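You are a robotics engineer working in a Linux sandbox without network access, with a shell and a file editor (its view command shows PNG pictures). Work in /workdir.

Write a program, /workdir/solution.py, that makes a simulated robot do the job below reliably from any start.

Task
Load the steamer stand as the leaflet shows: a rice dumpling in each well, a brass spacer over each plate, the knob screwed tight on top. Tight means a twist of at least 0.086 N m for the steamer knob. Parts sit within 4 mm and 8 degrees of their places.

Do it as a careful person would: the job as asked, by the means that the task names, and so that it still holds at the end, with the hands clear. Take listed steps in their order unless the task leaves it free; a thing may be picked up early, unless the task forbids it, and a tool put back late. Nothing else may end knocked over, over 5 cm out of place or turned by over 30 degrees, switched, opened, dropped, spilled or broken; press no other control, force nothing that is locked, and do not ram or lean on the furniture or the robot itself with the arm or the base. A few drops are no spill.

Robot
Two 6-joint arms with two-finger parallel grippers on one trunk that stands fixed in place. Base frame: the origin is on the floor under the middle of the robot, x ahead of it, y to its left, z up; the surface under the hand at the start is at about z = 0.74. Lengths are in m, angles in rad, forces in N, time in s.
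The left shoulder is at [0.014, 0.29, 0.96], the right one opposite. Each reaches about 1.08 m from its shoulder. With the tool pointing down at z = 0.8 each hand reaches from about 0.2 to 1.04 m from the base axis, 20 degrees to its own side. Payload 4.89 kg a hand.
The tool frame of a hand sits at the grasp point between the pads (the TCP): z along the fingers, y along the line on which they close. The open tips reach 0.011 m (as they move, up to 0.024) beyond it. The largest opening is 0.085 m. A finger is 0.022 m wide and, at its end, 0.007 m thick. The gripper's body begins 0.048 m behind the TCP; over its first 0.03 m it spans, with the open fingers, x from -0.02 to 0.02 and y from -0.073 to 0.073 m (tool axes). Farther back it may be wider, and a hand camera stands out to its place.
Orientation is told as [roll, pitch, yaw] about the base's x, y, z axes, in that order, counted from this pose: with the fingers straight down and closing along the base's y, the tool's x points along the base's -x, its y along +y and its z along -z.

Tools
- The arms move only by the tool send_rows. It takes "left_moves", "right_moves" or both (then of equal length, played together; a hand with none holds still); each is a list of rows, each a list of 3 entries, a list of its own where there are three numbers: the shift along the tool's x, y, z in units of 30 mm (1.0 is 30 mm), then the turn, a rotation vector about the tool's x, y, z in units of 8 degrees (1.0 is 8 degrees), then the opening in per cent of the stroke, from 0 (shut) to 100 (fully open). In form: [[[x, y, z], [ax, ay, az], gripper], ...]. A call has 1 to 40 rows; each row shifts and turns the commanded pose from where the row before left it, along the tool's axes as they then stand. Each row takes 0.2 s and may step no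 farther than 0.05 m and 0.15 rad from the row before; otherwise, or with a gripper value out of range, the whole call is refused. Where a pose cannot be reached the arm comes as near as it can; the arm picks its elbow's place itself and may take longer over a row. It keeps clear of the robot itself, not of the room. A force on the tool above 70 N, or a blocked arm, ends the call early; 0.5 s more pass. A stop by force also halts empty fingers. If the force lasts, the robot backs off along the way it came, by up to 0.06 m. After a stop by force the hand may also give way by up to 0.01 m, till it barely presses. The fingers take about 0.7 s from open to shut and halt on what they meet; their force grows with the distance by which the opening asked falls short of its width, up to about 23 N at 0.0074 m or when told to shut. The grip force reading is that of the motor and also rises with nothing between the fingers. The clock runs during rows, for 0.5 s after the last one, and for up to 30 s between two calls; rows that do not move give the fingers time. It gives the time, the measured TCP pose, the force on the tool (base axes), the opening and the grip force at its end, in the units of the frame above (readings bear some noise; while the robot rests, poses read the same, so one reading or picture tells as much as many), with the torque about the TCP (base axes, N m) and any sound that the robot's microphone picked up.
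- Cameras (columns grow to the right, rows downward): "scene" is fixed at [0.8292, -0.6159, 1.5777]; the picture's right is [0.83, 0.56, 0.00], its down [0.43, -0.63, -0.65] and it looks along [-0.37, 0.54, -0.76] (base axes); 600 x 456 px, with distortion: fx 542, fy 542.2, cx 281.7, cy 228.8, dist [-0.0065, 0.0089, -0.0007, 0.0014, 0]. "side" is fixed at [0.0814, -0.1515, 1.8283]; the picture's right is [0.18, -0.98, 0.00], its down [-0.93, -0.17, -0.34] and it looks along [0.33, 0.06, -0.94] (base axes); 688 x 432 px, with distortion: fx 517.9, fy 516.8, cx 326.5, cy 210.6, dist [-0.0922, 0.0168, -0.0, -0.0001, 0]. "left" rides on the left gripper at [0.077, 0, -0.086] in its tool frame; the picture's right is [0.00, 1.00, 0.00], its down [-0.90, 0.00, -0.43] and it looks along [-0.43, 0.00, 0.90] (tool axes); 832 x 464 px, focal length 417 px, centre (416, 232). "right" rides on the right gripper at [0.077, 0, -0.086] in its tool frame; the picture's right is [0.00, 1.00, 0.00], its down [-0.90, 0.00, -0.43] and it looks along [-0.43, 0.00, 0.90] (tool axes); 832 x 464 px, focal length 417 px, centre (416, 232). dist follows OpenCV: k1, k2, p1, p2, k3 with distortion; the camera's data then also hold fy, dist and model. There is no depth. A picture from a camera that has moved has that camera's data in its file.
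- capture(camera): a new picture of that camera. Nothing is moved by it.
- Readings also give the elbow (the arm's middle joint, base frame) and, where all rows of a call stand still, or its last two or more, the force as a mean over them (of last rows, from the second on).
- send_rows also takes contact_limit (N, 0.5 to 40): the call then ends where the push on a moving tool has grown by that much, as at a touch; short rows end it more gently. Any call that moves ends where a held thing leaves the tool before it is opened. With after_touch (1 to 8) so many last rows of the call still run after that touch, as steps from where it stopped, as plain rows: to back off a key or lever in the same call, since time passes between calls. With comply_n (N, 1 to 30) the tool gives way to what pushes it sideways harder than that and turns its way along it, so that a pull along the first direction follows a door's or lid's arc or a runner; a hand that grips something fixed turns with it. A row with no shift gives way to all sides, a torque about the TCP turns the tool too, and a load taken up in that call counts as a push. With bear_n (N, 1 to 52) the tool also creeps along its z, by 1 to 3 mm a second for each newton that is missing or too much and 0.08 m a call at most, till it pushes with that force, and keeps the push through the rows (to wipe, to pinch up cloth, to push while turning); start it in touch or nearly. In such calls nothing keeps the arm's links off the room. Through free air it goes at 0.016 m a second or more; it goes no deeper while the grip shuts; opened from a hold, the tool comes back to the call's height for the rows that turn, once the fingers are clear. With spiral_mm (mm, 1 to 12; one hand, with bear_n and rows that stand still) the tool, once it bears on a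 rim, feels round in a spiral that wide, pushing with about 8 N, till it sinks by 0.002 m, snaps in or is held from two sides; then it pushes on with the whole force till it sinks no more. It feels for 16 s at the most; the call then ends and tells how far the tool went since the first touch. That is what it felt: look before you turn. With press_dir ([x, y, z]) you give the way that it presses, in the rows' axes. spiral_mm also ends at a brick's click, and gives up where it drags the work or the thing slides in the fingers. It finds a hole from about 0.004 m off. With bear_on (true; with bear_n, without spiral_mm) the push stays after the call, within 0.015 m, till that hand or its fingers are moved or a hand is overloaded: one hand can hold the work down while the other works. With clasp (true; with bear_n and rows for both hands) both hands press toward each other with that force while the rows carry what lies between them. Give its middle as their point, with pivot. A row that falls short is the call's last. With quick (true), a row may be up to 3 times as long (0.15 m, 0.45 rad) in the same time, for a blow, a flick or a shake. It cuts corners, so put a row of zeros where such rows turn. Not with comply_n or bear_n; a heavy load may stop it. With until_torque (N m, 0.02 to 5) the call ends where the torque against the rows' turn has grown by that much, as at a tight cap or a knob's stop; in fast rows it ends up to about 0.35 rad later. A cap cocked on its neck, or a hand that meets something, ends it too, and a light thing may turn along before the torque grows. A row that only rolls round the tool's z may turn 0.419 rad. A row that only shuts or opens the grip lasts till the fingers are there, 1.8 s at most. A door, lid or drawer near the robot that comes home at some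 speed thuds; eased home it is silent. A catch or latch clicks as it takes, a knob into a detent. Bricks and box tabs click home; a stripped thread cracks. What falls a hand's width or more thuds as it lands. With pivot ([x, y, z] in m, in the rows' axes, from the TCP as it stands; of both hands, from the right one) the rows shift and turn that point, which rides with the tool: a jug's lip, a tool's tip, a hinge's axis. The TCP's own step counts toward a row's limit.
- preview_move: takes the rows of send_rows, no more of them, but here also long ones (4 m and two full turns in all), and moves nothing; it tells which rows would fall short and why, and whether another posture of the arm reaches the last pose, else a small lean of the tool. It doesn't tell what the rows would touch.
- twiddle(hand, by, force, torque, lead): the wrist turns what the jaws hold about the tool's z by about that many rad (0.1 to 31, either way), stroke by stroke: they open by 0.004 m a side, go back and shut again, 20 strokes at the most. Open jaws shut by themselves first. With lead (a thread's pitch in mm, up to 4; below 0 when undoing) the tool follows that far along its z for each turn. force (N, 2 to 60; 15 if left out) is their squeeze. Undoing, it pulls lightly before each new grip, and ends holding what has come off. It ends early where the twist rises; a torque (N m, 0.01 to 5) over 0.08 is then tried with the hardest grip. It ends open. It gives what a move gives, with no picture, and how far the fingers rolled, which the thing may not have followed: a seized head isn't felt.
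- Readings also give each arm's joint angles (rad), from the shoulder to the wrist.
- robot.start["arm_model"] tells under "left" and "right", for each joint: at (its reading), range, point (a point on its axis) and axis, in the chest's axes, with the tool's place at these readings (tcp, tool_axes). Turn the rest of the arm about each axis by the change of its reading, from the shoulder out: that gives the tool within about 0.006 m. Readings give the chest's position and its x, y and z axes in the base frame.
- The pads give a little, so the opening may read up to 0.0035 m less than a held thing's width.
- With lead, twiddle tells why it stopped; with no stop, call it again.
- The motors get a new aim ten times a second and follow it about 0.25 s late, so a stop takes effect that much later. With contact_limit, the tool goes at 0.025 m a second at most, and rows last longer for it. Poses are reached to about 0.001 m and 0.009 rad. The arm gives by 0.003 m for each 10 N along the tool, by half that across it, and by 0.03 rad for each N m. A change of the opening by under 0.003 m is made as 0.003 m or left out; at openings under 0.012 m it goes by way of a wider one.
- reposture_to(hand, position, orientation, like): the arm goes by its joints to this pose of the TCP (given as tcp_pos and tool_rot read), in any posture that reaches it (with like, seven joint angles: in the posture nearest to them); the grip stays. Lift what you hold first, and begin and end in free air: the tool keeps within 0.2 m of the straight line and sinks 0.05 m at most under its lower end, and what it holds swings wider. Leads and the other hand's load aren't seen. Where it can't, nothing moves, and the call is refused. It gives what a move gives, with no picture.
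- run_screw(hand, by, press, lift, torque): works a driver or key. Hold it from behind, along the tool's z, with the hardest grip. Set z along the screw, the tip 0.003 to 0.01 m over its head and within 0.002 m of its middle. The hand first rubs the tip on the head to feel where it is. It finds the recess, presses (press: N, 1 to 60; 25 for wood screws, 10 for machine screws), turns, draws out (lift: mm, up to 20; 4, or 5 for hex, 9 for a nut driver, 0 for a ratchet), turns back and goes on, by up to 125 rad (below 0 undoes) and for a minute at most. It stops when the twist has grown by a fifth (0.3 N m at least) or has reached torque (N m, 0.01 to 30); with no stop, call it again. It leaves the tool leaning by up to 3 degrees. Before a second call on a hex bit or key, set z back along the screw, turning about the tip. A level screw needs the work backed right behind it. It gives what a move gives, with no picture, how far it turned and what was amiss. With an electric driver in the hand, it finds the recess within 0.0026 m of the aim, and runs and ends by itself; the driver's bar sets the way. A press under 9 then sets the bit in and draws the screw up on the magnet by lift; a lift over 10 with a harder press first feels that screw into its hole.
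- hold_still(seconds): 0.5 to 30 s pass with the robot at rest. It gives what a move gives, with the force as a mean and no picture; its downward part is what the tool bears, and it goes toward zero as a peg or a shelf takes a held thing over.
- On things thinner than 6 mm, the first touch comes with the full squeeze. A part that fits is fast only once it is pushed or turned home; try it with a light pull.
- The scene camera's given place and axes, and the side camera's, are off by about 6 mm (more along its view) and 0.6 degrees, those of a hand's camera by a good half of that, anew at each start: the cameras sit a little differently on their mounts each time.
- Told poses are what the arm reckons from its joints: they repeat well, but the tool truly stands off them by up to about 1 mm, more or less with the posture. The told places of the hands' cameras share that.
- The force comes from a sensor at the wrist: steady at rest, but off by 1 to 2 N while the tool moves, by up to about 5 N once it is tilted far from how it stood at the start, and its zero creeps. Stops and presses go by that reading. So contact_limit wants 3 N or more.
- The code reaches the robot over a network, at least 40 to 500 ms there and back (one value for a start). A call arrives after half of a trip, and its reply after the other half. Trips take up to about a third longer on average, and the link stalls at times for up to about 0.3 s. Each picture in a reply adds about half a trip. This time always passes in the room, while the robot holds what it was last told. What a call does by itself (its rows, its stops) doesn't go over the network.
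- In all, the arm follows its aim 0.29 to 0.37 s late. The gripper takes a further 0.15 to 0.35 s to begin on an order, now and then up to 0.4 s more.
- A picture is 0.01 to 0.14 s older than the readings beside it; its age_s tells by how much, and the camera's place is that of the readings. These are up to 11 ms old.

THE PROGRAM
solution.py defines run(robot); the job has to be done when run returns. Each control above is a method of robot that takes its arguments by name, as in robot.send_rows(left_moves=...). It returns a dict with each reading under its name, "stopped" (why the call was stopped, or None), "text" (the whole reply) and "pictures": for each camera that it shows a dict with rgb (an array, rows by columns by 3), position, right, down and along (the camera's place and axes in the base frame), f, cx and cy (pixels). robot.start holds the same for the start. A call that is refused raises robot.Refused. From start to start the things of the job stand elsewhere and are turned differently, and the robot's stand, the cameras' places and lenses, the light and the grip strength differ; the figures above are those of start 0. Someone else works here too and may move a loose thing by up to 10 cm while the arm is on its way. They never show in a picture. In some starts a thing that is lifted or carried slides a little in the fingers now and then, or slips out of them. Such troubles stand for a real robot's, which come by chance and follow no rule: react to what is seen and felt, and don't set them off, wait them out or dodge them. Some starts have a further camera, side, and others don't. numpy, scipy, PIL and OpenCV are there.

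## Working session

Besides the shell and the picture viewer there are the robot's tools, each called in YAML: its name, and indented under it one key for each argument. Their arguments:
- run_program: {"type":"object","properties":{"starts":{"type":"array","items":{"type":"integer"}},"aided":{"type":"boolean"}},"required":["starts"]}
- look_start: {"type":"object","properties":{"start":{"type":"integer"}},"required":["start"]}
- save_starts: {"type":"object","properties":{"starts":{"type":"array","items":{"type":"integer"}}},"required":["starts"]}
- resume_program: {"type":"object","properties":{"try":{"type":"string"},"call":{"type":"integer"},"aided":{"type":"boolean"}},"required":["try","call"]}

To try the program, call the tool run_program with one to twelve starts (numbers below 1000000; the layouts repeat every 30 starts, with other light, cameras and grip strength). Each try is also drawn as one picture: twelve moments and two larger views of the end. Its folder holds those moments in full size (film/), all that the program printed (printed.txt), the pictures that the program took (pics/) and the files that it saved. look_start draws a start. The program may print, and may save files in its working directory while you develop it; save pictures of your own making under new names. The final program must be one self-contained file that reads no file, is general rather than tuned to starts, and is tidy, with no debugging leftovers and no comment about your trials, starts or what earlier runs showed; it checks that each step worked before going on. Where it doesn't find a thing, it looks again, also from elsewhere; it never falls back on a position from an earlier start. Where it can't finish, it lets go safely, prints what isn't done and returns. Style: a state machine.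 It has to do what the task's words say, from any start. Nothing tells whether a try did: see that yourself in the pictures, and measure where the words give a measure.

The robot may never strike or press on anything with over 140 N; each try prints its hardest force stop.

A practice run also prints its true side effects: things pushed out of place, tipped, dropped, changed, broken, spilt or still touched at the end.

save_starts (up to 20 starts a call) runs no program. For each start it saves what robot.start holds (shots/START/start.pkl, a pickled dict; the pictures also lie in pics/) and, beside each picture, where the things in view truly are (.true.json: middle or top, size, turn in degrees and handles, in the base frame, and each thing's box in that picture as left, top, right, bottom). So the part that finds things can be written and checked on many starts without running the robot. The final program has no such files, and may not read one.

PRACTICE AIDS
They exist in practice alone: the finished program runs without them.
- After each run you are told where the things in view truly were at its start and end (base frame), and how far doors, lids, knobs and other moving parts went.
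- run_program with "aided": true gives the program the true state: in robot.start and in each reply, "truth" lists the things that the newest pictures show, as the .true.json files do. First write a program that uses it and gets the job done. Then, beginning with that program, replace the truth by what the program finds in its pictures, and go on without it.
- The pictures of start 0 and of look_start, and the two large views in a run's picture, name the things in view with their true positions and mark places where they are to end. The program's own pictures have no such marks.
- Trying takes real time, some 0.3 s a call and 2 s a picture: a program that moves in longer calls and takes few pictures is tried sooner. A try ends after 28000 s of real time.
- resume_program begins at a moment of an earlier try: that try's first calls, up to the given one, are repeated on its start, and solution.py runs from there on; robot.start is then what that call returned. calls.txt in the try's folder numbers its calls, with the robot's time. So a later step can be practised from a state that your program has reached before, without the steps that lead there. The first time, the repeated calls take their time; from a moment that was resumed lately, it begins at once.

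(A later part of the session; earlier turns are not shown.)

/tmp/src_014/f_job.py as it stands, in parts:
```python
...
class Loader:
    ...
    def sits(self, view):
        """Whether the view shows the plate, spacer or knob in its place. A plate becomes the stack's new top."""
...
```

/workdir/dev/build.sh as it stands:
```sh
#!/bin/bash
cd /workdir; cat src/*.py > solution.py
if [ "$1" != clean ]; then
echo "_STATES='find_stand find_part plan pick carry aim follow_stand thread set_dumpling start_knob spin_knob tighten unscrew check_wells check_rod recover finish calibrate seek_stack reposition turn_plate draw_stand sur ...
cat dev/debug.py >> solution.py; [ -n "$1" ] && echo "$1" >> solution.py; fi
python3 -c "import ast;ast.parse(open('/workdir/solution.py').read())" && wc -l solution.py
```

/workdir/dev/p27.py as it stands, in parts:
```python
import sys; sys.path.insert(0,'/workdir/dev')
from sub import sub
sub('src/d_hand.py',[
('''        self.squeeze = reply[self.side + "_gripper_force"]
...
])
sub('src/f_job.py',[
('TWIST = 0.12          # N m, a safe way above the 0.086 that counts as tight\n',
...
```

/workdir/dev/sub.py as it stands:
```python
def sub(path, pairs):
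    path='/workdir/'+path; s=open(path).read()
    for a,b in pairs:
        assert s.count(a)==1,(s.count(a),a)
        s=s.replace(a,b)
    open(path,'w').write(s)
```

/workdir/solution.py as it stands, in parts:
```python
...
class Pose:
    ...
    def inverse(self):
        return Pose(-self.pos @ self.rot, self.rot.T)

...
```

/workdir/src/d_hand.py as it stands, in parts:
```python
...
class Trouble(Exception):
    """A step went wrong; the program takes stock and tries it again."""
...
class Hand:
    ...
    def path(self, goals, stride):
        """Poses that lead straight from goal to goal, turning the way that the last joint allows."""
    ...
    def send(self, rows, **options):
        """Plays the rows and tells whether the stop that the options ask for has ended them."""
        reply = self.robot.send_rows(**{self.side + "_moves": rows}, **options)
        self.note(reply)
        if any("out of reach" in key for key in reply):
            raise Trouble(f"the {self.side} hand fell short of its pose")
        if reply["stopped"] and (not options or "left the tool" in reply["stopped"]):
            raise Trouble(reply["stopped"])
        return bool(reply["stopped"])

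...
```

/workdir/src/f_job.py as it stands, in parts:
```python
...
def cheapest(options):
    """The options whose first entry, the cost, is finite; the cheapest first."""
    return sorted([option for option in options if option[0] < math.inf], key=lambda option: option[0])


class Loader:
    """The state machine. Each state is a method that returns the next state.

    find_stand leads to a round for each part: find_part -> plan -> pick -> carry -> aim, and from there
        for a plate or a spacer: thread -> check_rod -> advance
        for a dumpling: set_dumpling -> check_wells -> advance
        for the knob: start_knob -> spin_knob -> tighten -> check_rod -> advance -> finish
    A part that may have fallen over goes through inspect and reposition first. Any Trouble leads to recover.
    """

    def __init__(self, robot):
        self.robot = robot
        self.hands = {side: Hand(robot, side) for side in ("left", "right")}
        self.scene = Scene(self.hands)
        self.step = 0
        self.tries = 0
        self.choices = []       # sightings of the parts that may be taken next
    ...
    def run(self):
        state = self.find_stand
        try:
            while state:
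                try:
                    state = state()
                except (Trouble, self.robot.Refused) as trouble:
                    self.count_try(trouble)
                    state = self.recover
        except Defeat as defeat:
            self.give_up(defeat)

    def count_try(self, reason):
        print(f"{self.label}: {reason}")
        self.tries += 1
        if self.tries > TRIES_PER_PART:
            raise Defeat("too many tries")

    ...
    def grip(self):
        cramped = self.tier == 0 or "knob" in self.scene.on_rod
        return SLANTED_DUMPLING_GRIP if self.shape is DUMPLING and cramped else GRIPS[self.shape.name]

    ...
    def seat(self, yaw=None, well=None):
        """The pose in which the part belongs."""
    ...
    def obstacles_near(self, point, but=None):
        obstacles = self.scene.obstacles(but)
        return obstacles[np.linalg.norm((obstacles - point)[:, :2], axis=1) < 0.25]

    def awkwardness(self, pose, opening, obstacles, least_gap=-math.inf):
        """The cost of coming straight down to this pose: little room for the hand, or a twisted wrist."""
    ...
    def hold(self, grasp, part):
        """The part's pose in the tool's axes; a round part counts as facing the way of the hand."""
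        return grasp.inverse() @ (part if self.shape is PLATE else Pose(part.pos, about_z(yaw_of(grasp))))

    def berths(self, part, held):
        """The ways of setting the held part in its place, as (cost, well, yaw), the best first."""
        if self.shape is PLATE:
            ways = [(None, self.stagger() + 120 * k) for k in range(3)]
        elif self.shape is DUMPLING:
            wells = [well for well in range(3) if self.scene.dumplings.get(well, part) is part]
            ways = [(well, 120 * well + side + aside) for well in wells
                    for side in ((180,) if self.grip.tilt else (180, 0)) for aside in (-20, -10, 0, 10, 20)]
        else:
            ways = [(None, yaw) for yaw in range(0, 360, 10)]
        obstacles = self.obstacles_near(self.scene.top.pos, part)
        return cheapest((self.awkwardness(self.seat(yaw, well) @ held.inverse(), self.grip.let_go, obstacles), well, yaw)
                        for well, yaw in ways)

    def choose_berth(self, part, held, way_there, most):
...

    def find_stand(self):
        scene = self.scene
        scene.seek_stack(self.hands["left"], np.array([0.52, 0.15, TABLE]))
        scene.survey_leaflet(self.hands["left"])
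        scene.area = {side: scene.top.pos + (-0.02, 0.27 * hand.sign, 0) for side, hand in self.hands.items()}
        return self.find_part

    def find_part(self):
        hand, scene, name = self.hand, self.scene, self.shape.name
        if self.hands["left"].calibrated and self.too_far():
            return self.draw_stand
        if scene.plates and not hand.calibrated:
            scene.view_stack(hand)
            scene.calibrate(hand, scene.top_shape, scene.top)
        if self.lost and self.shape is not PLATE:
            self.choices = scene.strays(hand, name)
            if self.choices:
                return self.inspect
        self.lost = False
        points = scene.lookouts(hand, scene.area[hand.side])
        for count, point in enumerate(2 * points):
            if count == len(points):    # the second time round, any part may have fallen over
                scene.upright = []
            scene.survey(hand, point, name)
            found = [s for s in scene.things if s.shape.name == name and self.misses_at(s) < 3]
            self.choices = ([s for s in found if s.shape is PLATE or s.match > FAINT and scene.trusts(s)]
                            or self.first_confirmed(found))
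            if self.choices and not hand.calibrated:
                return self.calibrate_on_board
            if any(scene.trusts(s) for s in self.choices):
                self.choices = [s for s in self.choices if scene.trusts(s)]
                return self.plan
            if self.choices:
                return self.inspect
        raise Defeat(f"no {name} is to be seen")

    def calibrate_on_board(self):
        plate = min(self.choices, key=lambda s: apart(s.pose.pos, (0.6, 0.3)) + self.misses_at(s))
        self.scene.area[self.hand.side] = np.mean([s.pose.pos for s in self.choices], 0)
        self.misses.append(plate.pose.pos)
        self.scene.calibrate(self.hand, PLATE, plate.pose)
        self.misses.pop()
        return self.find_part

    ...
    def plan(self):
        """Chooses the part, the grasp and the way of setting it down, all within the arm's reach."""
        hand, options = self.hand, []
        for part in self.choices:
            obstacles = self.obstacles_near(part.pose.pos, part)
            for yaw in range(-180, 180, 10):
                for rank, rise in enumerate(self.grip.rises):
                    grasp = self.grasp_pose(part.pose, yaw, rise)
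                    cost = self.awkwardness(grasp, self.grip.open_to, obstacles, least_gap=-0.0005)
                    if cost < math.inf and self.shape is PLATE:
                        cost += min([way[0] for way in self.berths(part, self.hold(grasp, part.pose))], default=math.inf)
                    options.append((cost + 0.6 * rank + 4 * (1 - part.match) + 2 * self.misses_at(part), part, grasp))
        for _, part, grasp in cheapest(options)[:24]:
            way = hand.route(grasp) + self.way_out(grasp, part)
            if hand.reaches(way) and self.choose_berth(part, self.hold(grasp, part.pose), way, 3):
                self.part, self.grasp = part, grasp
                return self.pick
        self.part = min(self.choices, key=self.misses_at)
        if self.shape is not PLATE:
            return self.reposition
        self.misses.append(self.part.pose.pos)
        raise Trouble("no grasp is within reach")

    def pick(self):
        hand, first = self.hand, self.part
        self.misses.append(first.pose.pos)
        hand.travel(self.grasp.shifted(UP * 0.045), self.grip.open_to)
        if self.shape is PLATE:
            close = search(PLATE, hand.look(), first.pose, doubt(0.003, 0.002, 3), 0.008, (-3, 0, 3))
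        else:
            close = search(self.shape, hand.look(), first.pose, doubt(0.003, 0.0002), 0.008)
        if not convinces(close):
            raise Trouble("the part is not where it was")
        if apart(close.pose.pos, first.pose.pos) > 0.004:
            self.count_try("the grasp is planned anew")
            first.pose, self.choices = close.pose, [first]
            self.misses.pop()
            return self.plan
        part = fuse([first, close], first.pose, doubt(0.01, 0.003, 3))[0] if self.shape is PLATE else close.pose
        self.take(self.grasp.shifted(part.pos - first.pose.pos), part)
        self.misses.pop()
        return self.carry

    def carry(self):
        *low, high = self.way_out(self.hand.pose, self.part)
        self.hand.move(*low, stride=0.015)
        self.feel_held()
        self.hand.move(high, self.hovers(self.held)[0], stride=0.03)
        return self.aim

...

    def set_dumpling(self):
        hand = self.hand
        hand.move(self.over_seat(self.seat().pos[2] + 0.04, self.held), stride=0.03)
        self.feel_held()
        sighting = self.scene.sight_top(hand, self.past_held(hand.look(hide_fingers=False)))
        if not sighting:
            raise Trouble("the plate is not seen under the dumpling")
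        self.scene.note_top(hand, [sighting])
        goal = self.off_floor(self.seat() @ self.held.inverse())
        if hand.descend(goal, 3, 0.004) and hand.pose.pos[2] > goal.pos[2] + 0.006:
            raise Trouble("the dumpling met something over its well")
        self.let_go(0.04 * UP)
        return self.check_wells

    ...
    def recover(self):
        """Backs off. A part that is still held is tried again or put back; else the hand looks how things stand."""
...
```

```bash
cd /workdir; cat src/c_vision.py
```

```text
# ---------------------------------------------------------------- pictures

BINS = 12    # classes of edge direction


class View:
    """One picture of a hand camera. mount corrects the camera's told place and axes (a shift and a turn)."""

    def __init__(self, picture, mount):
        self.rgb = picture["rgb"].astype(np.float32)
        axes = Rotation.from_matrix(np.stack([picture[k] for k in ("right", "down", "along")], 1)).as_matrix()
        self.told = Pose(np.array(picture["position"], float), axes)
        self.mount = mount.copy()
        self.camera = self.told @ Pose(mount[:3], turn(mount[3:]))
        self.f = float(picture["f"])
        self.centre = np.array([picture["cx"], picture["cy"]], float) - 0.5
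        self.clear = np.zeros(self.rgb.shape[:2], np.uint8)
        self.clear[4:-4, 4:-4] = 1

    def project(self, points):
        rays = self.camera.local(points)
        return rays[..., :2] / np.maximum(rays[..., 2:], 0.01) * self.f + self.centre

    def on_level(self, pixels, z):
        """Where the rays through these pixels meet the level z."""
        flat = (np.asarray(pixels, float) - self.centre) / self.f
        rays = np.concatenate([flat, np.ones(flat.shape[:-1] + (1,))], -1) @ self.camera.rot.T
        return self.camera.pos + rays * (z - self.camera.pos[2]) / np.minimum(rays[..., 2:], -0.05)

    def pixel_size(self, point):
        return max(self.camera.local(point)[2], 0.05) / self.f

    def without(self, things, margin):
        """The same view with the outlines of these convex point sets left out of all measurements."""
        view = copy.copy(self)
        view.clear = self.clear.copy()
        for points in things:
            hull = cv2.convexHull(np.round(np.clip(self.project(points), -4000, 4000)).astype(np.int32))
            cv2.fillConvexPoly(view.clear, hull, 0)
            cv2.polylines(view.clear, [hull], True, 0, 2 * margin)
        return view

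    def index(self, pixels):
        """Flat indices of pixels; those outside the picture land on its hidden border."""
        rows, columns = self.clear.shape
        return (np.clip(pixels[..., 1] + 0.5, 0, rows - 1).astype(np.int32) * columns
                + np.clip(pixels[..., 0] + 0.5, 0, columns - 1).astype(np.int32))

    def sees(self, pixels):
        return self.clear.ravel()[self.index(pixels)] > 0

    @staticmethod
    def sample(image, pixels):
        grid = np.ascontiguousarray(pixels, np.float32).reshape(len(pixels), -1, 2)
        values = cv2.remap(image, grid, None, cv2.INTER_LINEAR, borderMode=cv2.BORDER_REPLICATE)
        return values.reshape(pixels.shape[:-1] + image.shape[2:])

    @cached_property
    def smooth(self):
        return cv2.GaussianBlur(self.rgb, (0, 0), 0.9)

    @cached_property
    def grey(self):
        return self.smooth.mean(2)

    @cached_property
    def slopes(self):
        return [cv2.Sobel(self.smooth, cv2.CV_32F, *order, scale=1 / (8 * math.sqrt(3))) for order in ((1, 0), (0, 1))]

    @cached_property
    def level(self):
        return cv2.GaussianBlur(self.grey, (0, 0), 4) + 25

    @cached_property
    def edge_maps(self):
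        """For each direction, how near each pixel lies to an edge whose normal has that direction (0 to 1)."""
        gx, gy = self.slopes
        xx, yy, xy = (gx * gx).sum(2), (gy * gy).sum(2), (gx * gy).sum(2)
        angle = 0.5 * np.arctan2(2 * xy, xx - yy)
        strength = np.sqrt(np.hypot(xx - yy, 2 * xy))
        grid = np.dstack(np.meshgrid(*[np.arange(n, dtype=np.float32) for n in strength.shape[::-1]]))
        across = np.dstack([np.cos(angle), np.sin(angle)])
        crest = (strength >= self.sample(strength, grid + across)) & (strength >= self.sample(strength, grid - across))
        weight = np.clip((strength / self.level - 0.008) / 0.022, 0, 1) * crest
        maps = []
        for k in range(BINS):
            facing = np.clip((np.cos(2 * (angle - k * math.pi / BINS)) - 0.6) / 0.25, 0, 1)
            near = cv2.dilate((weight * facing).astype(np.float32), np.ones((3, 3), np.uint8))
            maps.append(cv2.GaussianBlur(near, (0, 0), 1.0).ravel())
        return np.array(maps)

    @cached_property
    def spot_strength(self):
        """How much darker each pixel is than its ring of neighbours."""
        best = np.zeros_like(self.grey)
        for size in (1.0, 2.2):
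            image = cv2.GaussianBlur(np.log(self.grey + 25), (0, 0), size)
            xx, yy, xy = (cv2.Sobel(image, cv2.CV_32F, *order, scale=0.25) for order in ((2, 0), (0, 2), (1, 1)))
            best = np.maximum(best, ((xx + yy) / 2 - np.hypot((xx - yy) / 2, xy)) * (size ** 2 + 1.5))
        return best

    @cached_property
    def spot_map(self):
        near = cv2.dilate(np.clip((self.spot_strength - 0.008) / 0.025, 0, 1), np.ones((3, 3), np.uint8))
        return cv2.GaussianBlur(near, (0, 0), 1.2).ravel()

    def edges_of(self, shape, pose):
        """The shape's edge points in the base frame, their pixels and their normals in the picture."""
        points, ways = shape.contours(pose.local(self.camera.pos))
        points = pose.place(points)
        pixels = self.project(points)
        along = unit(self.project(points + 0.0005 * ways @ pose.rot.T) - pixels)
        return points, pixels, np.c_[along[:, 1], -along[:, 0]]

    def find_edges(self, pixels, normals, reach):
        """How far along each normal the likeliest edge lies, and how much it is to be trusted."""
        steps = np.arange(-reach - 0.5, reach + 0.51, 0.5)
        line = pixels[:, None] + steps[None, :, None] * normals[:, None]
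        aside = np.c_[-normals[:, 1], normals[:, 0]][:, None]
        gx, gy = (sum(self.sample(s, line + k * aside) for k in (-1.5, 0, 1.5)) / 3 for s in self.slopes)
        nx, ny = normals[:, 0, None, None], normals[:, 1, None, None]
        across, along = np.linalg.norm(gx * nx + gy * ny, axis=2), np.linalg.norm(gy * nx - gx * ny, axis=2)
        crest = (across[:, 1:-1] >= across[:, :-2]) & (across[:, 1:-1] > across[:, 2:])
        crest &= (across > 1.5 * along)[:, 1:-1] & self.sees(line)[:, 1:-1]
        merit = crest * across[:, 1:-1] * np.exp(-(steps[1:-1] / reach) ** 2)
        rows, best = np.arange(len(pixels)), merit.argmax(1) + 1
        before, peak, after = (across[rows, best + k] for k in (-1, 0, 1))
        offset = steps[best] + np.clip(0.25 * (after - before) / (2 * peak - before - after + 1e-6), -0.25, 0.25)
        trust = np.clip((peak / self.sample(self.level, pixels) - 0.005) / 0.02, 0, 1)
        return offset, trust * (merit.max(1) > 0)

    def find_spots(self, pixels, reach):
        """The shift from each pixel to the nearest dark spot, and how much it is to be trusted."""
        steps = np.arange(-math.ceil(reach), math.ceil(reach) + 1)
        grid = np.dstack(np.meshgrid(steps, steps)).reshape(-1, 2)
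        around = np.round(pixels)[:, None] + grid
        strength = self.sample(self.spot_strength, around)
        peak = around[np.arange(len(pixels)), (strength * np.exp(-(grid ** 2).sum(1) / (2 * reach) ** 2)).argmax(1)]
        patch = np.dstack(np.meshgrid([-2, -1, 0, 1, 2], [-2, -1, 0, 1, 2])).reshape(-1, 2)
        values = self.sample(self.spot_strength, peak[:, None] + patch)
        mass = np.maximum(values - 0.4 * values[:, 12:13], 0) + 1e-9
        shift = peak + mass @ patch / mass.sum(1, keepdims=True) - pixels
        return shift, np.clip((values[:, 12] - 0.008) / 0.02, 0, 1) * self.sees(pixels)

    def motion(self, points, origin):
        """How the points' pixels move with a shift of the part and a turn about its origin (n x 2 x 6)."""
        rays = self.camera.local(points)
        slope = np.zeros((len(points), 2, 3))
        slope[:, 0, 0] = slope[:, 1, 1] = 1
        slope[:, :, 2] = -rays[:, :2] / rays[:, 2:]
        slope = slope * (self.f / rays[:, 2, None, None]) @ self.camera.rot.T
        return np.concatenate([slope, np.cross((points - origin)[:, None], slope)], 2)


@dataclass(eq=False)
class Sighting:
    """A shape fitted to one view. info and pull are the normal equations of a further step from pose."""
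    shape: Shape
    view: View
    pose: Pose
    info: np.ndarray
    pull: np.ndarray
    match: float     # share of the visible edge points that lie on an edge
    shown: float     # share of the edge points that are visible
    spots: int       # steam holes found in their places


def doubt(across, height, lean=0.2, yaw=30.0):
    """Standard deviations of a pose, as a step in the base's axes."""
    return np.r_[across, across, height, np.radians([lean, lean, yaw])]


def fit(shape, view, guess, spread, reaches=(5, 3, 2, 2)):
    """Draws the shape onto the edges and spots near guess; spread tells how far guess is in doubt."""
    pose, stiffness = guess, np.diag(1 / spread ** 2)
    play = shape.slack / view.pixel_size(guess.pos)
    for reach in reaches:
        points, pixels, normals = view.edges_of(shape, pose)
        visible = view.sees(pixels)
        miss, trust = view.find_edges(pixels, normals, reach + round(play / 2))
        trust = trust * visible
        rows = np.einsum("ni,nij->nj", normals, view.motion(points, pose.pos))
        edges = len(rows)
        if len(shape.spots):
            points = pose.place(shape.spots)
            shift, spot_trust = view.find_spots(view.project(points), reach)
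            rows = np.vstack([rows, view.motion(points, pose.pos).reshape(-1, 6)])
            miss, trust = np.r_[miss, shift.ravel()], np.r_[trust, 4 * np.repeat(spot_trust, 2)]
        scale = max(0.3 * reach, 0.6 * play)
        step = np.zeros(6)
        for _ in range(6):
            weight = trust / (1 + ((miss - rows @ step) / scale) ** 2) / scale ** 2
            info = rows.T @ (rows * weight[:, None])
            step = np.linalg.solve(info + stiffness, rows.T @ (weight * miss) - stiffness @ pose.step_from(guess))
        pose, miss = pose.stepped(step), miss - rows @ step
    hit = (np.abs(miss) < max(1.2, play)) & (trust > 0.25)
    return Sighting(shape, view, pose, info, rows.T @ (weight * miss), hit[:edges].sum() / max(visible.sum(), 10),
                    visible.mean(), int(hit[edges:].reshape(-1, 2).all(1).sum()))


def rate(shape, view, pose, shifts):
    """For each shift of the pose, how well the shape's edges and spots agree with the picture (0 to 1)."""
    points, _, normals = view.edges_of(shape, pose)
    facing = np.round(np.arctan2(normals[:, 1], normals[:, 0]) * BINS / math.pi).astype(int) % BINS
    index = view.index(view.project(points + shifts[:, None]))
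    visible = view.clear.ravel()[index]
    total, count = (view.edge_maps[facing, index] * visible).sum(1), visible.sum(1)
    if len(shape.spots):
        index = view.index(view.project(pose.place(shape.spots) + shifts[:, None]))
        visible = view.clear.ravel()[index]
        total, count = total + 8 * (view.spot_map[index] * visible).sum(1), count + 8 * visible.sum(1)
    return total / (count + 0.1 * len(points) + 5)


def level_grid(reach, step):
    line = np.arange(-round(reach / step), round(reach / step) + 1) * step
    return np.dstack(np.meshgrid(line, line, 0.0)).reshape(-1, 3)


def best_fit(shape, view, tries, shifts, spread):
    """Fits the shape from that one of the tries, and that shift of it, which agrees best with the picture."""
    rates = np.array([rate(shape, view, pose, shifts) for pose in tries]) - 3 * np.linalg.norm(shifts, axis=1)
    which, where = np.unravel_index(rates.argmax(), rates.shape)
    return fit(shape, view, tries[which].shifted(shifts[where]), spread)


def search(shape, view, guess, spread, reach, yaws=None):
    """Fits the shape within reach of guess, at any of the turns in yaws."""
    ray = guess.pos - view.camera.pos
    rises = [0.0] if spread[2] < 0.004 else [-spread[2], 0.0, spread[2]]
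    tries = [Pose(guess.pos + ray * rise / min(ray[2], -0.1), guess.rot @ about_z(yaw))
             for yaw in yaws or shape.yaws for rise in rises]
    return best_fit(shape, view, tries, level_grid(reach, 2 * view.pixel_size(guess.pos)), spread)


def fuse(sightings, guess, spread, mount_spread=1e-6):
    """The pose, and the camera's mount, that suit all the sightings best; also their worst disagreement (m)."""
    mount = sightings[-1].view.mount
    info = np.diag(1 / np.r_[spread, np.broadcast_to(mount_spread, 6)] ** 2)
    pull, terms = np.zeros(12), []
    for s in sightings:
        ray, axes = s.pose.pos - s.view.camera.pos, s.view.camera.rot
        lever = np.block([[axes, -skew(ray) @ axes], [np.zeros((3, 3)), axes]])
        noise = lever @ np.diag([0.0002 ** 2] * 3 + [0.0008 ** 2] * 3) @ lever.T
        noise[:3, :3] += np.outer(ray, ray) * (0.4 * s.shape.slack / s.shape.radius) ** 2
        noise[3:, 3:] += np.diag(np.radians([0.3, 0.3, 0.15]) ** 2)
        soften = np.linalg.inv(np.eye(6) + s.info @ noise)
        rows = np.hstack([np.eye(6), -lever])
        miss = s.pose.step_from(guess) + lever @ (mount - s.view.mount)
        info += rows.T @ soften @ s.info @ rows
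        pull += rows.T @ soften @ (s.info @ miss + s.pull)
        terms.append((rows, miss, ray))
    step = np.linalg.solve(info, pull)
    worst = max(np.linalg.norm(np.cross((rows @ step - miss)[:3], unit(ray))) for rows, miss, ray in terms)
    return guess.stepped(step[:6]), mount + step[6:], worst


def scan(shape, view, rest, most):
    """The poses in the whole view, best first, in which the shape would fit; they are level shifts of rest."""
    found = []
    rows, columns = view.clear.shape
    corners = view.on_level([[0, 0], [columns, 0], [0, rows], [columns, rows]], rest.pos[2])
    low = np.maximum(corners.min(0), view.camera.pos - 0.42)
    high = np.minimum(corners.max(0), view.camera.pos + 0.42)
    for x in np.arange(low[0], high[0] + 0.04, 0.04):
        for y in np.arange(low[1], high[1] + 0.04, 0.04):
            middle = np.array([x, y, rest.pos[2]])
            if np.any(np.abs(view.project(middle) - view.centre) > view.centre + 30):
                continue
            shifts = level_grid(0.021, 2 * view.pixel_size(middle))
            rates = rate(shape, view, Pose(middle, rest.rot), shifts)
            for _ in range(2):
                best = rates.argmax()
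                found.append((rates[best], middle + shifts[best]))
                rates = rates * (np.linalg.norm(shifts - shifts[best], axis=1) > shape.radius)
    places = []
    for value, place in sorted(found, key=lambda item: -item[0]):
        if value > 0.3 and len(places) < most and all(apart(place, other) > shape.radius for other in places):
            places.append(place)
    return [Pose(place, rest.rot) for place in places]


def colour_at(view, points):
    """The median colour at those of the points that are in clear view."""
    pixels = view.project(points)
    pixels = pixels[view.sees(pixels)]
    return np.median(view.sample(view.smooth, pixels), 0) if len(pixels) else np.zeros(3)


def is_brass(colour, may_mirror_leaf):
    red, green, blue = colour
    return red > 1.7 * blue + 5 and green > max(0.66 * red, 1.5 * blue) and (may_mirror_leaf or green < 0.97 * red + 3)


def is_green(colour):
    return (colour[..., 1] > 1.12 * colour[..., 0]) & (colour[..., 1] > 1.12 * colour[..., 2]) & (colour[..., 1] > 20)


def has_dark_edge(s):
    """Whether a band inside the knob's outline is darker than the ground outside; its middle may glare."""
    _, outline, _ = s.view.edges_of(TUMBLES["knob"].shape, s.pose)
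    middle = outline.mean(0)
    bands = s.view.sample(s.view.grey, middle + np.multiply.outer((1.3, 0.94, 0.88, 0.82), outline - middle))
    return np.mean(bands[1:].min(0) < 0.88 * bands[0]) > 0.6


def is_plain(s):
    """Whether the sighting has a sharp outline round a light and even inside, as a dumpling has and a glint has not."""
    view = s.view
    _, outline, normals = view.edges_of(s.shape, s.pose)
    spokes = outline - outline.mean(0)
    inside = outline - np.multiply.outer((0.3, 0.55, 0.8), spokes)
    grey = np.median(view.sample(view.grey, inside))
    slope = np.linalg.norm(np.dstack([view.sample(slopes, inside) for slopes in view.slopes]), axis=2)
    miss, trust = view.find_edges(outline, normals, 2)
    return (grey > 0.4 * np.percentile(view.grey, 90)
            and np.percentile(slope, 90) * np.linalg.norm(spokes, axis=1).mean() < 1.3 * (grey + 25)
            and np.mean(((np.abs(miss) < 1.5) & (trust > 0.99))[view.sees(outline)]) > 0.5)


def convinces(s):
    """Whether the sighting really shows its part."""
    if s.shape.name not in TUMBLES:
        return s.shown > 0.15 and (s.match > (0.7 if len(s.shape.spots) else 0.6) or s.match > 0.4 and s.spots >= 4)
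    if s.match < 0.52 or s.shown < 0.6:
        return False
    if s.shape.name == "knob":
        return has_dark_edge(s)
    side, top = (colour_at(s.view, s.pose.place(circle(0.66 * s.shape.radius, share * s.shape.height, 16)))
                 for share in (0.65, 1.0))
    if s.shape.name == "spacer":
        return is_brass(side, s.match > 0.8) or is_brass(top, False)
    return side.min() > max(25, 0.62 * side.max())


def shows_rod(view, pos, foot):
    """Whether the rod rises from a stand or plate that stands on the level foot at pos."""
    end = Pose(pos + UP * (ROD_TOP - foot))
    return search(ROD_END, view, end, doubt(0.002, 0.002), 0.003).match > 0.55


def detect(shape, view, z, play=0.003):
    """All the convincing sightings of an upright shape whose foot is within about play of the level z."""
    plate = len(shape.spots) > 0
    spread = doubt(0.004, play, 5 if plate else 0.2)
    found = [search(shape, view, pose, spread, 0.004 if plate else 0.002)
             for pose in scan(PLATE_RIM if plate else shape, view, Pose(UP * z), 5 if plate else 20)]
    found = [s for s in found if convinces(s) and s.shown > 0.55 and (s.spots >= 6 or not plate)]
    return sorted(found, key=lambda s: -s.match)


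def detect_fallen(tumble, view, z):
    """All the convincing sightings of a part that lies on its side on the level z."""
    found = [fit(tumble.shape, view, pose, doubt(0.003, 0.002, 1, 10))
             for rest in tumble.rests(UP * z) if 80 < rest.lean < 100 for pose in scan(tumble.shape, view, rest, 5)]
    return [s for s in found if s.match > 0.65 and convinces(s)]


def attitude(tumble, views, point):
    """How a part lies on the level of point, from its outlines in several views; also how well they match."""
    def sight(pose, lean):
        return [best_fit(tumble.shape, view, [pose], level_grid(0.004, 0.001), doubt(0.002, 0.001, lean, lean))
                for view in views]

    def match(sightings):
        return np.mean([s.match for s in sightings])

    results = []
    for pose, _ in sorted(((pose, match(sight(pose, 0.2))) for pose in tumble.rests(point)), key=lambda r: -r[1])[:5]:
        pose = fuse(sight(pose, 8), pose, doubt(0.004, 0.002, 8, 12))[0]
        results.append((pose, match(sight(pose, 0.2))))
    return max(results, key=lambda result: result[1])


def find_leaflet(view, stand):
    """The pose of the leaflet's foot, the first straight edge behind the stand; unseen, it counts as close behind."""
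    shifts, yaws = np.outer(np.arange(0.09, 0.36, 0.001), (1, 0, 0)), range(-12, 13)
    rates = np.array([rate(LEAFLET_FOOT, view, Pose(stand, about_z(yaw)), shifts) for yaw in yaws])
    if rates.max() < 0.5:
        return Pose(stand + (0.14, 0, 0))
    near = rates[:, :np.argmax(rates.max(0) >= 0.5) + 6]
    yaw, shift = np.unravel_index(near.argmax(), near.shape)
    return Pose(stand + shifts[shift], about_z(yaws[yaw]))


def find_tray(view):
    """The tray's pose, from the green leaf that lines its one end; None unless all the leaf is in view."""
    green = cv2.morphologyEx(is_green(view.smooth).astype(np.uint8) * view.clear, cv2.MORPH_OPEN, np.ones((3, 3)))
    count, labels, stats, _ = cv2.connectedComponentsWithStats(green)
    if count < 2:
        return None
    ground = view.on_level(np.argwhere(labels == 1 + stats[1:, cv2.CC_STAT_AREA].argmax())[:, ::-1], TRAY_FLOOR)
    centre, sides, yaw = cv2.minAreaRect((ground[:, :2] * 1000).astype(np.float32))
    if np.abs(np.sort(sides) / 1000 - LEAF_SIDES).max() > 0.012:
        return None
    yaw += 0 if sides[0] < sides[1] else 90
    ends = [Pose(at_height(np.array(centre) / 1000, TABLE), about_z(yaw + flip)) for flip in (0, 180)]
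    return max(ends, key=lambda pose: rate(TRAY, view, pose, level_grid(0.002, 0.002)).max())
```

```bash
cd /workdir; cat > /tmp/e.py <<'E'
import sys; sys.path.insert(0,'/workdir/dev')
from sub import sub
sub('src/f_job.py',[
("""        obstacles = self.obstacles_near(self.scene.top.pos, part)
        return cheapest((self.awkwardness(self.seat(yaw, well) @ held.inverse(), self.grip.let_go, obstacles), well, yaw)
                        for well, yaw in ways)
""","""        obstacles, hand_on_part = self.obstacles_near(self.scene.top.pos, part), held.inverse()
        return cheapest((self.awkwardness(self.seat(yaw, well) @ hand_on_part, self.grip.let_go, obstacles), well, yaw)
                        for well, yaw in ways)
"""),
("""                        cost += min([way[0] for way in self.berths(part, self.hold(grasp, part.pose))], default=math.inf)
""","""                        berths = self.berths(part, self.hold(grasp, part.pose))
                        cost += berths[0][0] if berths else math.inf
"""),
("""    A part that may have fallen over goes through inspect and reposition first. Any Trouble leads to recover.
""","""    The wells are checked again after each spacer and after the knob. A part that may have fallen over goes through
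    inspect and reposition first. If the stand has moved, follow_stand finds it. Any Trouble leads to recover.
"""),
("""        for the knob: start_knob -> spin_knob -> tighten -> check_rod -> advance -> finish
""","""        for the knob: start_knob -> spin_knob -> tighten -> check_rod -> advance
"""),
("""                except (Trouble, self.robot.Refused) as trouble:
                    self.count_try(trouble)
""","""                except (Trouble, self.robot.Refused, ValueError, IndexError) as trouble:
                    self.count_try(trouble)
"""),
("""            raise Trouble(reply["stopped"])""" if False else "    def pick(self):\n","    def pick(self):\n        \"\"\"Measures the part once more from close by and takes it.\"\"\"\n"),
("    def carry(self):\n","    def carry(self):\n        \"\"\"Brings the part over the stand.\"\"\"\n"),
("    def set_dumpling(self):\n","    def set_dumpling(self):\n        \"\"\"Measures the plate once more from close by and lowers the dumpling into its well.\"\"\"\n"),
("    def find_part(self):\n","    def find_part(self):\n        \"\"\"Looks for a loose part of the kind that comes next, first where such parts were last seen.\"\"\"\n"),
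("    def find_stand(self):\n","    def find_stand(self):\n        \"\"\"Finds the stand and the leaflet behind it. The search for parts begins on either side of the stand.\"\"\"\n"),
("    def calibrate_on_board(self):\n","    def calibrate_on_board(self):\n        \"\"\"Uses a loose plate to find how the left camera sits.\"\"\"\n"),
])
sub('src/d_hand.py',[("""            raise Trouble(reply["stopped"])""","""            raise Trouble(reply["stopped"].split(";")[0])""")])
E
python3 /tmp/e.py; dev/build.sh clean; awk 'length>120' solution.py; grep -n -i "start [0-9]\|trial\|debug\|open(\|truth\|pickle" solution.py; cp solution.py dev/sol_clean_041.py
```

```text
1928 solution.py
```

run_program:
  starts: [101,102,103,104,105,106]

```text
start 101: the program ran to its end; ended at 983 s after 523 calls; force stops 0; side effects: none; picture: runs/041_start101/film.png
truly, at the start (base frame, m): steamer stand middle [0.436, 0.049, 0.819], turned -161.0 degrees; steamer plate middle [0.328, 0.417, 0.762], turned -95.0 degrees; rice dumpling middle [0.343, -0.079, 0.761], turned 151.0 degrees; rice dumpling middle [0.351, -0.183, 0.761], turned -34.0 degrees; rice dumpling middle [0.359, -0.277, 0.761], turned 123.0 degrees; brass spacer middle [0.292, -0.091, 0.753], turned 90.0 degrees; steamer plate middle [0.314, 0.247, 0.762], turned -75.0 degrees; rice dumpling middle [0.412, -0.103, 0.761], turned -47.0 degrees; rice dumpling middle [0.439, -0.175, 0.761], turned 127.0 degrees; rice dumpling middle [0.439, -0.247, 0.761], turned 164.0 degrees; brass spacer middle [0.226, -0.183, 0.749], turned 135.0 degrees; steamer plate middle [0.482, 0.319, 0.762], turned -55.0 degrees; rice dumpling middle [0.537, -0.073, 0.762], turned 72.0 degrees; rice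 dumpling middle [0.508, -0.175, 0.761], turned 127.0 degrees; rice dumpling middle [0.508, -0.247, 0.761], turned 164.0 degrees; brass spacer middle [0.292, -0.199, 0.753], turned 90.0 degrees
truly, at the end (base frame, m): steamer stand middle [0.437, 0.049, 0.819], turned -163.0 degrees; steamer plate middle [0.436, 0.049, 0.858], turned 116.0 degrees; rice dumpling middle [0.398, 0.03, 0.864], turned 108.0 degrees; rice dumpling middle [0.401, 0.072, 0.818], turned -68.0 degrees; rice dumpling middle [0.472, 0.026, 0.864], turned 20.0 degrees; brass spacer middle [0.436, 0.049, 0.835], turned -24.0 degrees; steamer plate middle [0.436, 0.049, 0.812], turned 174.0 degrees; rice dumpling middle [0.44, 0.093, 0.772], turned -150.0 degrees; rice dumpling middle [0.475, 0.066, 0.818], turned 140.0 degrees; rice dumpling middle [0.471, 0.025, 0.772], turned -68.0 degrees; brass spacer middle [0.436, 0.049, 0.881], turned 22.0 degrees; steamer plate middle [0.436, 0.05, 0.766], turned -125.0 degrees; rice dumpling middle [0.439, 0.091, 0.864], turned 48.0 degrees; rice dumpling middle [0.398, 0.032, 0.772], turned 151.0 degrees; rice dumpling middle [0.432, 0.006, 0.818], turned -130.0 degrees; brass spacer middle [0.437, 0.049, 0.789], turned -173.0 degrees
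plate 1: stopped in row 5 (left hand): the held thing left the tool
plate 1: it is not seen in its place
plate 1: done
dumplings on plate 1: done
spacer 1: done
check of plate 1: done
plate 2: done
dumplings on plate 2: done
spacer 2: done
check of plate 2: done
plate 3: done
dumplings on plate 3: done
spacer 3: done
check of plate 3: done
knob: it is first set on a free spot of the tray
knob: done
last check: done
The steamer stand is loaded; the knob was tightened with 0.17 N m.

start 102: the program ran to its end; ended at 997 s after 548 calls; force stops 0; side effects: none; picture: runs/041_start102/film.png
truly, at the start (base frame, m): steamer stand middle [0.485, 0.053, 0.819], turned -83.0 degrees; steamer plate middle [0.402, 0.411, 0.762], turned -87.0 degrees; rice dumpling middle [0.47, -0.103, 0.761], turned 90.0 degrees; rice dumpling middle [0.47, -0.175, 0.761], turned 127.0 degrees; rice dumpling middle [0.464, -0.278, 0.761], turned 7.0 degrees; brass spacer middle [0.365, -0.136, 0.753], turned 11.0 degrees; steamer plate middle [0.412, 0.241, 0.762], turned -67.0 degrees; rice dumpling middle [0.539, -0.103, 0.761], turned 90.0 degrees; rice dumpling middle [0.563, -0.175, 0.761], turned 22.0 degrees; rice dumpling middle [0.544, -0.259, 0.761], turned -111.0 degrees; brass spacer middle [0.405, -0.152, 0.753], turned -69.0 degrees; steamer plate middle [0.608, 0.407, 0.762], turned 101.0 degrees; rice dumpling middle [0.608, -0.103, 0.761], turned 90.0 degrees; rice dumpling middle [0.63, -0.187, 0.761], turned -62.0 degrees; rice dumpling middle [0.614, -0.268, 0.761], turned 127.0 degrees; brass spacer middle [0.392, -0.199, 0.753], turned 90.0 degrees
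truly, at the end (base frame, m): steamer stand middle [0.484, 0.053, 0.819], turned -84.0 degrees; steamer plate middle [0.484, 0.053, 0.812], turned 174.0 degrees; rice dumpling middle [0.522, 0.071, 0.818], turned 105.0 degrees; rice dumpling middle [0.479, 0.011, 0.818], turned -180.0 degrees; rice dumpling middle [0.445, 0.036, 0.864], turned -48.0 degrees; brass spacer middle [0.484, 0.054, 0.881], turned 57.0 degrees; steamer plate middle [0.484, 0.054, 0.858], turned -125.0 degrees; rice dumpling middle [0.445, 0.036, 0.772], turned 105.0 degrees; rice dumpling middle [0.519, 0.027, 0.772], turned 136.0 degrees; rice dumpling middle [0.45, 0.078, 0.818], turned -179.0 degrees; brass spacer middle [0.484, 0.053, 0.789], turned -39.0 degrees; steamer plate middle [0.484, 0.053, 0.766], turned -7.0 degrees; rice dumpling middle [0.489, 0.096, 0.772], turned -4.0 degrees; rice dumpling middle [0.519, 0.029, 0.864], turned -90.0 degrees; rice dumpling middle [0.488, 0.096, 0.864], turned 102.0 degrees; brass spacer middle [0.484, 0.053, 0.835], turned 145.0 degrees
plate 1: done
dumplings on plate 1: done
spacer 1: done
check of plate 1: done
plate 2: done
dumplings on plate 2: the fingers do not hold the part
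dumplings on plate 2: done
spacer 2: done
check of plate 2: done
plate 3: done
dumplings on plate 3: done
spacer 3: done
check of plate 3: done
knob: done
last check: done
The steamer stand is loaded; the knob was tightened with 0.19 N m.

start 103: the program ran to its end; ended at 1197 s after 659 calls; force stops 0; side effects: none; picture: runs/041_start103/film.png
truly, at the start (base frame, m): steamer stand middle [0.794, 0.033, 0.819], turned -96.0 degrees; steamer plate middle [0.726, 0.415, 0.762], turned -88.0 degrees; rice dumpling middle [0.77, -0.103, 0.761], turned 90.0 degrees; rice dumpling middle [0.77, -0.175, 0.761], turned 127.0 degrees; rice dumpling middle [0.77, -0.247, 0.761], turned 164.0 degrees; brass spacer middle [0.692, -0.091, 0.753], turned 90.0 degrees; steamer plate middle [0.731, 0.245, 0.762], turned -68.0 degrees; rice dumpling middle [0.839, -0.103, 0.761], turned 90.0 degrees; rice dumpling middle [0.839, -0.175, 0.761], turned 127.0 degrees; rice dumpling middle [0.841, -0.264, 0.761], turned -134.0 degrees; brass spacer middle [0.692, -0.145, 0.753], turned 90.0 degrees; steamer plate middle [0.89, 0.335, 0.762], turned -48.0 degrees; rice dumpling middle [0.908, -0.103, 0.761], turned 90.0 degrees; rice dumpling middle [0.908, -0.175, 0.761], turned 127.0 degrees; rice dumpling middle [0.908, -0.247, 0.761], turned 164.0 degrees; brass spacer middle [0.692, -0.199, 0.753], turned 90.0 degrees
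truly, at the end (base frame, m): steamer stand middle [0.75, 0.032, 0.819], turned -96.0 degrees; steamer plate middle [0.75, 0.031, 0.766], turned -121.0 degrees; rice dumpling middle [0.712, 0.01, 0.864], turned 9.0 degrees; rice dumpling middle [0.712, 0.011, 0.772], turned 135.0 degrees; brass spacer middle [0.75, 0.032, 0.835], turned 102.0 degrees; steamer plate middle [0.75, 0.031, 0.812], turned -62.0 degrees; rice dumpling middle [0.713, 0.054, 0.818], turned 65.0 degrees; rice dumpling middle [0.787, 0.009, 0.772], turned -116.0 degrees; rice dumpling middle [0.748, 0.074, 0.864], turned -132.0 degrees; brass spacer middle [0.749, 0.032, 0.881], turned 110.0 degrees; steamer plate middle [0.749, 0.032, 0.858], turned -119.0 degrees; rice dumpling middle [0.75, 0.075, 0.772], turned -2.0 degrees; rice dumpling middle [0.787, 0.051, 0.818], turned 145.0 degrees; rice dumpling middle [0.786, 0.011, 0.864], turned 156.0 degrees; brass spacer middle [0.749, 0.031, 0.789], turned 119.0 degrees; steamer knob middle [0.75, 0.032, 0.904], turned 89.0 degrees
plate 1: the stand is first brought nearer
plate 1: done
dumplings on plate 1: done
spacer 1: the part is not where it was
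spacer 1: done
check of plate 1: done
plate 2: done
dumplings on plate 2: done
spacer 2: stopped in row 5 (right hand): the held thing left the tool
spacer 2: it is not seen in its place
spacer 2: stopped in row 6 (right hand): the held thing left the tool
spacer 2: it is not seen in its place
spacer 2: done
check of plate 2: done
plate 3: done
dumplings on plate 3: done
spacer 3: done
check of plate 3: done
knob: done
last check: done
The steamer stand is loaded; the knob was tightened with 0.16 N m.

start 104: the program ran to its end; ended at 853 s after 478 calls; force stops 0; side effects: none; picture: runs/041_start104/film.png
truly, at the start (base frame, m): steamer stand middle [0.422, 0.051, 0.819], turned -107.0 degrees; steamer plate middle [0.365, 0.423, 0.762], turned -91.0 degrees; rice dumpling middle [0.42, -0.103, 0.761], turned 90.0 degrees; rice dumpling middle [0.42, -0.175, 0.761], turned 127.0 degrees; rice dumpling middle [0.428, -0.253, 0.761], turned -99.0 degrees; brass spacer middle [0.342, -0.091, 0.753], turned 90.0 degrees; steamer plate middle [0.361, 0.253, 0.762], turned -71.0 degrees; rice dumpling middle [0.484, -0.075, 0.761], turned -24.0 degrees; rice dumpling middle [0.489, -0.175, 0.761], turned 127.0 degrees; rice dumpling middle [0.489, -0.267, 0.761], turned 164.0 degrees; brass spacer middle [0.342, -0.145, 0.753], turned 90.0 degrees; steamer plate middle [0.525, 0.335, 0.762], turned -51.0 degrees; rice dumpling middle [0.558, -0.103, 0.761], turned 90.0 degrees; rice dumpling middle [0.558, -0.175, 0.761], turned 127.0 degrees; rice dumpling middle [0.571, -0.281, 0.762], turned 169.0 degrees; brass spacer middle [0.342, -0.199, 0.753], turned 90.0 degrees
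truly, at the end (base frame, m): steamer stand middle [0.421, 0.043, 0.819], turned -105.0 degrees; steamer plate middle [0.421, 0.043, 0.858], turned 127.0 degrees; rice dumpling middle [0.383, 0.062, 0.818], turned 54.0 degrees; rice dumpling middle [0.456, 0.067, 0.818], turned 150.0 degrees; rice dumpling middle [0.425, 0.0, 0.818], turned -28.0 degrees; brass spacer middle [0.421, 0.043, 0.789], turned 109.0 degrees; steamer plate middle [0.421, 0.043, 0.812], turned -176.0 degrees; rice dumpling middle [0.46, 0.027, 0.864], turned -127.0 degrees; rice dumpling middle [0.418, 0.086, 0.772], turned 37.0 degrees; rice dumpling middle [0.387, 0.017, 0.864], turned 132.0 degrees; brass spacer middle [0.421, 0.043, 0.835], turned 134.0 degrees; steamer plate middle [0.421, 0.043, 0.766], turned -116.0 degrees; rice dumpling middle [0.386, 0.019, 0.772], turned 116.0 degrees; rice dumpling middle [0.46, 0.024, 0.772], turned -100.0 degrees; rice dumpling middle [0.416, 0.085, 0.864], turned -114.0 degrees; brass spacer middle [0.421, 0.044, 0.881], turned 156.0 degrees
plate 1: done
dumplings on plate 1: stopped in row 1 (right hand): the held thing left the tool
dumplings on plate 1: done
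spacer 1: done
check of plate 1: done
plate 2: done
dumplings on plate 2: done
spacer 2: done
check of plate 2: done
plate 3: done
dumplings on plate 3: done
spacer 3: done
check of plate 3: done
knob: done
last check: done
The steamer stand is loaded; the knob was tightened with 0.16 N m.

start 105: the program ran to its end; ended at 1007 s after 552 calls; force stops 0; side effects: none; picture: runs/041_start105/film.png
truly, at the start (base frame, m): steamer stand middle [0.414, 0.078, 0.819], turned -90.0 degrees; steamer plate middle [0.302, 0.426, 0.762], turned -92.0 degrees; rice dumpling middle [0.369, -0.08, 0.761], turned 0.0 degrees; rice dumpling middle [0.368, -0.175, 0.761], turned 125.0 degrees; rice dumpling middle [0.345, -0.254, 0.761], turned 114.0 degrees; brass spacer middle [0.303, -0.182, 0.753], turned -118.0 degrees; steamer plate middle [0.295, 0.256, 0.762], turned -72.0 degrees; rice dumpling middle [0.44, -0.106, 0.761], turned 88.0 degrees; rice dumpling middle [0.437, -0.178, 0.761], turned 125.0 degrees; rice dumpling middle [0.434, -0.25, 0.761], turned 162.0 degrees; brass spacer middle [0.291, -0.118, 0.753], turned -24.0 degrees; steamer plate middle [0.489, 0.396, 0.762], turned 84.0 degrees; rice dumpling middle [0.502, -0.119, 0.761], turned -174.0 degrees; rice dumpling middle [0.528, -0.183, 0.761], turned -156.0 degrees; rice dumpling middle [0.503, -0.253, 0.761], turned 162.0 degrees; brass spacer middle [0.258, -0.177, 0.753], turned -92.0 degrees
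truly, at the end (base frame, m): steamer stand middle [0.415, 0.078, 0.819], turned -90.0 degrees; steamer plate middle [0.416, 0.078, 0.858], turned 120.0 degrees; rice dumpling middle [0.416, 0.12, 0.864], turned -7.0 degrees; rice dumpling middle [0.379, 0.057, 0.864], turned 140.0 degrees; rice dumpling middle [0.379, 0.099, 0.818], turned 102.0 degrees; brass spacer middle [0.416, 0.077, 0.835], turned -21.0 degrees; steamer plate middle [0.416, 0.077, 0.812], turned 179.0 degrees; rice dumpling middle [0.452, 0.056, 0.772], turned -161.0 degrees; rice dumpling middle [0.416, 0.121, 0.772], turned 36.0 degrees; rice dumpling middle [0.453, 0.098, 0.818], turned -170.0 degrees; brass spacer middle [0.415, 0.078, 0.789], turned -154.0 degrees; steamer plate middle [0.416, 0.078, 0.766], turned -1.0 degrees; rice dumpling middle [0.378, 0.057, 0.772], turned -155.0 degrees; rice dumpling middle [0.415, 0.035, 0.818], turned -88.0 degrees; rice dumpling middle [0.452, 0.057, 0.864], turned 155.0 degrees; brass spacer middle [0.416, 0.078, 0.881], turned 138.0 degrees
plate 1: done
dumplings on plate 1: the part is not where it was
dumplings on plate 1: the fingers do not hold the part
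dumplings on plate 1: done
spacer 1: done
check of plate 1: done
plate 2: stopped in row 5 (left hand): the held thing left the tool
plate 2: it is not seen in its place
plate 2: done
dumplings on plate 2: done
spacer 2: done
check of plate 2: done
plate 3: done
dumplings on plate 3: done
spacer 3: done
check of plate 3: done
knob: done
last check: done
The steamer stand is loaded; the knob was tightened with 0.17 N m.

start 106: the program ran to its end; ended at 1022 s after 519 calls; force stops 0; side effects: none; picture: runs/041_start106/film.png
truly, at the start (base frame, m): steamer stand middle [0.566, 0.089, 0.819], turned 178.0 degrees; steamer plate middle [0.384, 0.522, 0.762], turned 180.0 degrees; rice dumpling middle [0.455, -0.03, 0.761], turned 126.0 degrees; rice dumpling middle [0.422, -0.091, 0.761], turned -11.0 degrees; rice dumpling middle [0.47, -0.197, 0.761], turned 164.0 degrees; brass spacer middle [0.376, -0.02, 0.753], turned -87.0 degrees; steamer plate middle [0.405, 0.301, 0.762], turned -70.0 degrees; rice dumpling middle [0.539, -0.053, 0.761], turned 90.0 degrees; rice dumpling middle [0.539, -0.125, 0.761], turned 127.0 degrees; rice dumpling middle [0.539, -0.197, 0.761], turned 164.0 degrees; brass spacer middle [0.405, -0.156, 0.753], turned -140.0 degrees; steamer plate middle [0.611, 0.461, 0.762], turned 16.0 degrees; rice dumpling middle [0.596, -0.023, 0.761], turned -169.0 degrees; rice dumpling middle [0.615, -0.118, 0.761], turned 47.0 degrees; rice dumpling middle [0.608, -0.197, 0.761], turned 164.0 degrees; brass spacer middle [0.329, -0.099, 0.749], turned 105.0 degrees
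truly, at the end (base frame, m): steamer stand middle [0.565, 0.086, 0.819], turned -169.0 degrees; steamer plate middle [0.565, 0.086, 0.858], turned 137.0 degrees; rice dumpling middle [0.606, 0.077, 0.864], turned 51.0 degrees; rice dumpling middle [0.524, 0.097, 0.818], turned -37.0 degrees; rice dumpling middle [0.576, 0.045, 0.818], turned -119.0 degrees; brass spacer middle [0.565, 0.086, 0.835], turned -102.0 degrees; steamer plate middle [0.565, 0.086, 0.812], turned -165.0 degrees; rice dumpling middle [0.595, 0.116, 0.818], turned 105.0 degrees; rice dumpling middle [0.606, 0.075, 0.772], turned -108.0 degrees; rice dumpling middle [0.535, 0.056, 0.772], turned -161.0 degrees; brass spacer middle [0.565, 0.086, 0.789], turned -101.0 degrees; steamer plate middle [0.565, 0.086, 0.766], turned 15.0 degrees; rice dumpling middle [0.552, 0.127, 0.864], turned -162.0 degrees; rice dumpling middle [0.554, 0.128, 0.772], turned -32.0 degrees; rice dumpling middle [0.535, 0.055, 0.864], turned -168.0 degrees; brass spacer middle [0.565, 0.087, 0.881], turned 152.0 degrees
plate 1: done
dumplings on plate 1: done
spacer 1: done
check of plate 1: done
plate 2: done
dumplings on plate 2: done
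spacer 2: done
check of plate 2: done
plate 3: its wells are out of line
plate 3: done
dumplings on plate 3: done
spacer 3: done
check of plate 3: done
knob: done
last check: done
The steamer stand is loaded; the knob was tightened with 0.18 N m.
```

```bash
cd /workdir; ls runs/041_start106 runs/041_start106/film; cat runs/041_start106/printed.txt | tail -3
```

```text
runs/041_start106:
calls.txt
film
film.png
pics
printed.txt
solution.py

runs/041_start106/film:
00_0s.png
01_43s.png
02_83s.png
03_110s.png
04_153s.png
05_214s.png
06_299s.png
07_421s.png
08_601s.png
09_706s.png
10_862s.png
11_1022s.png
knob: done
last check: done
The steamer stand is loaded; the knob was tightened with 0.18 N m.
```

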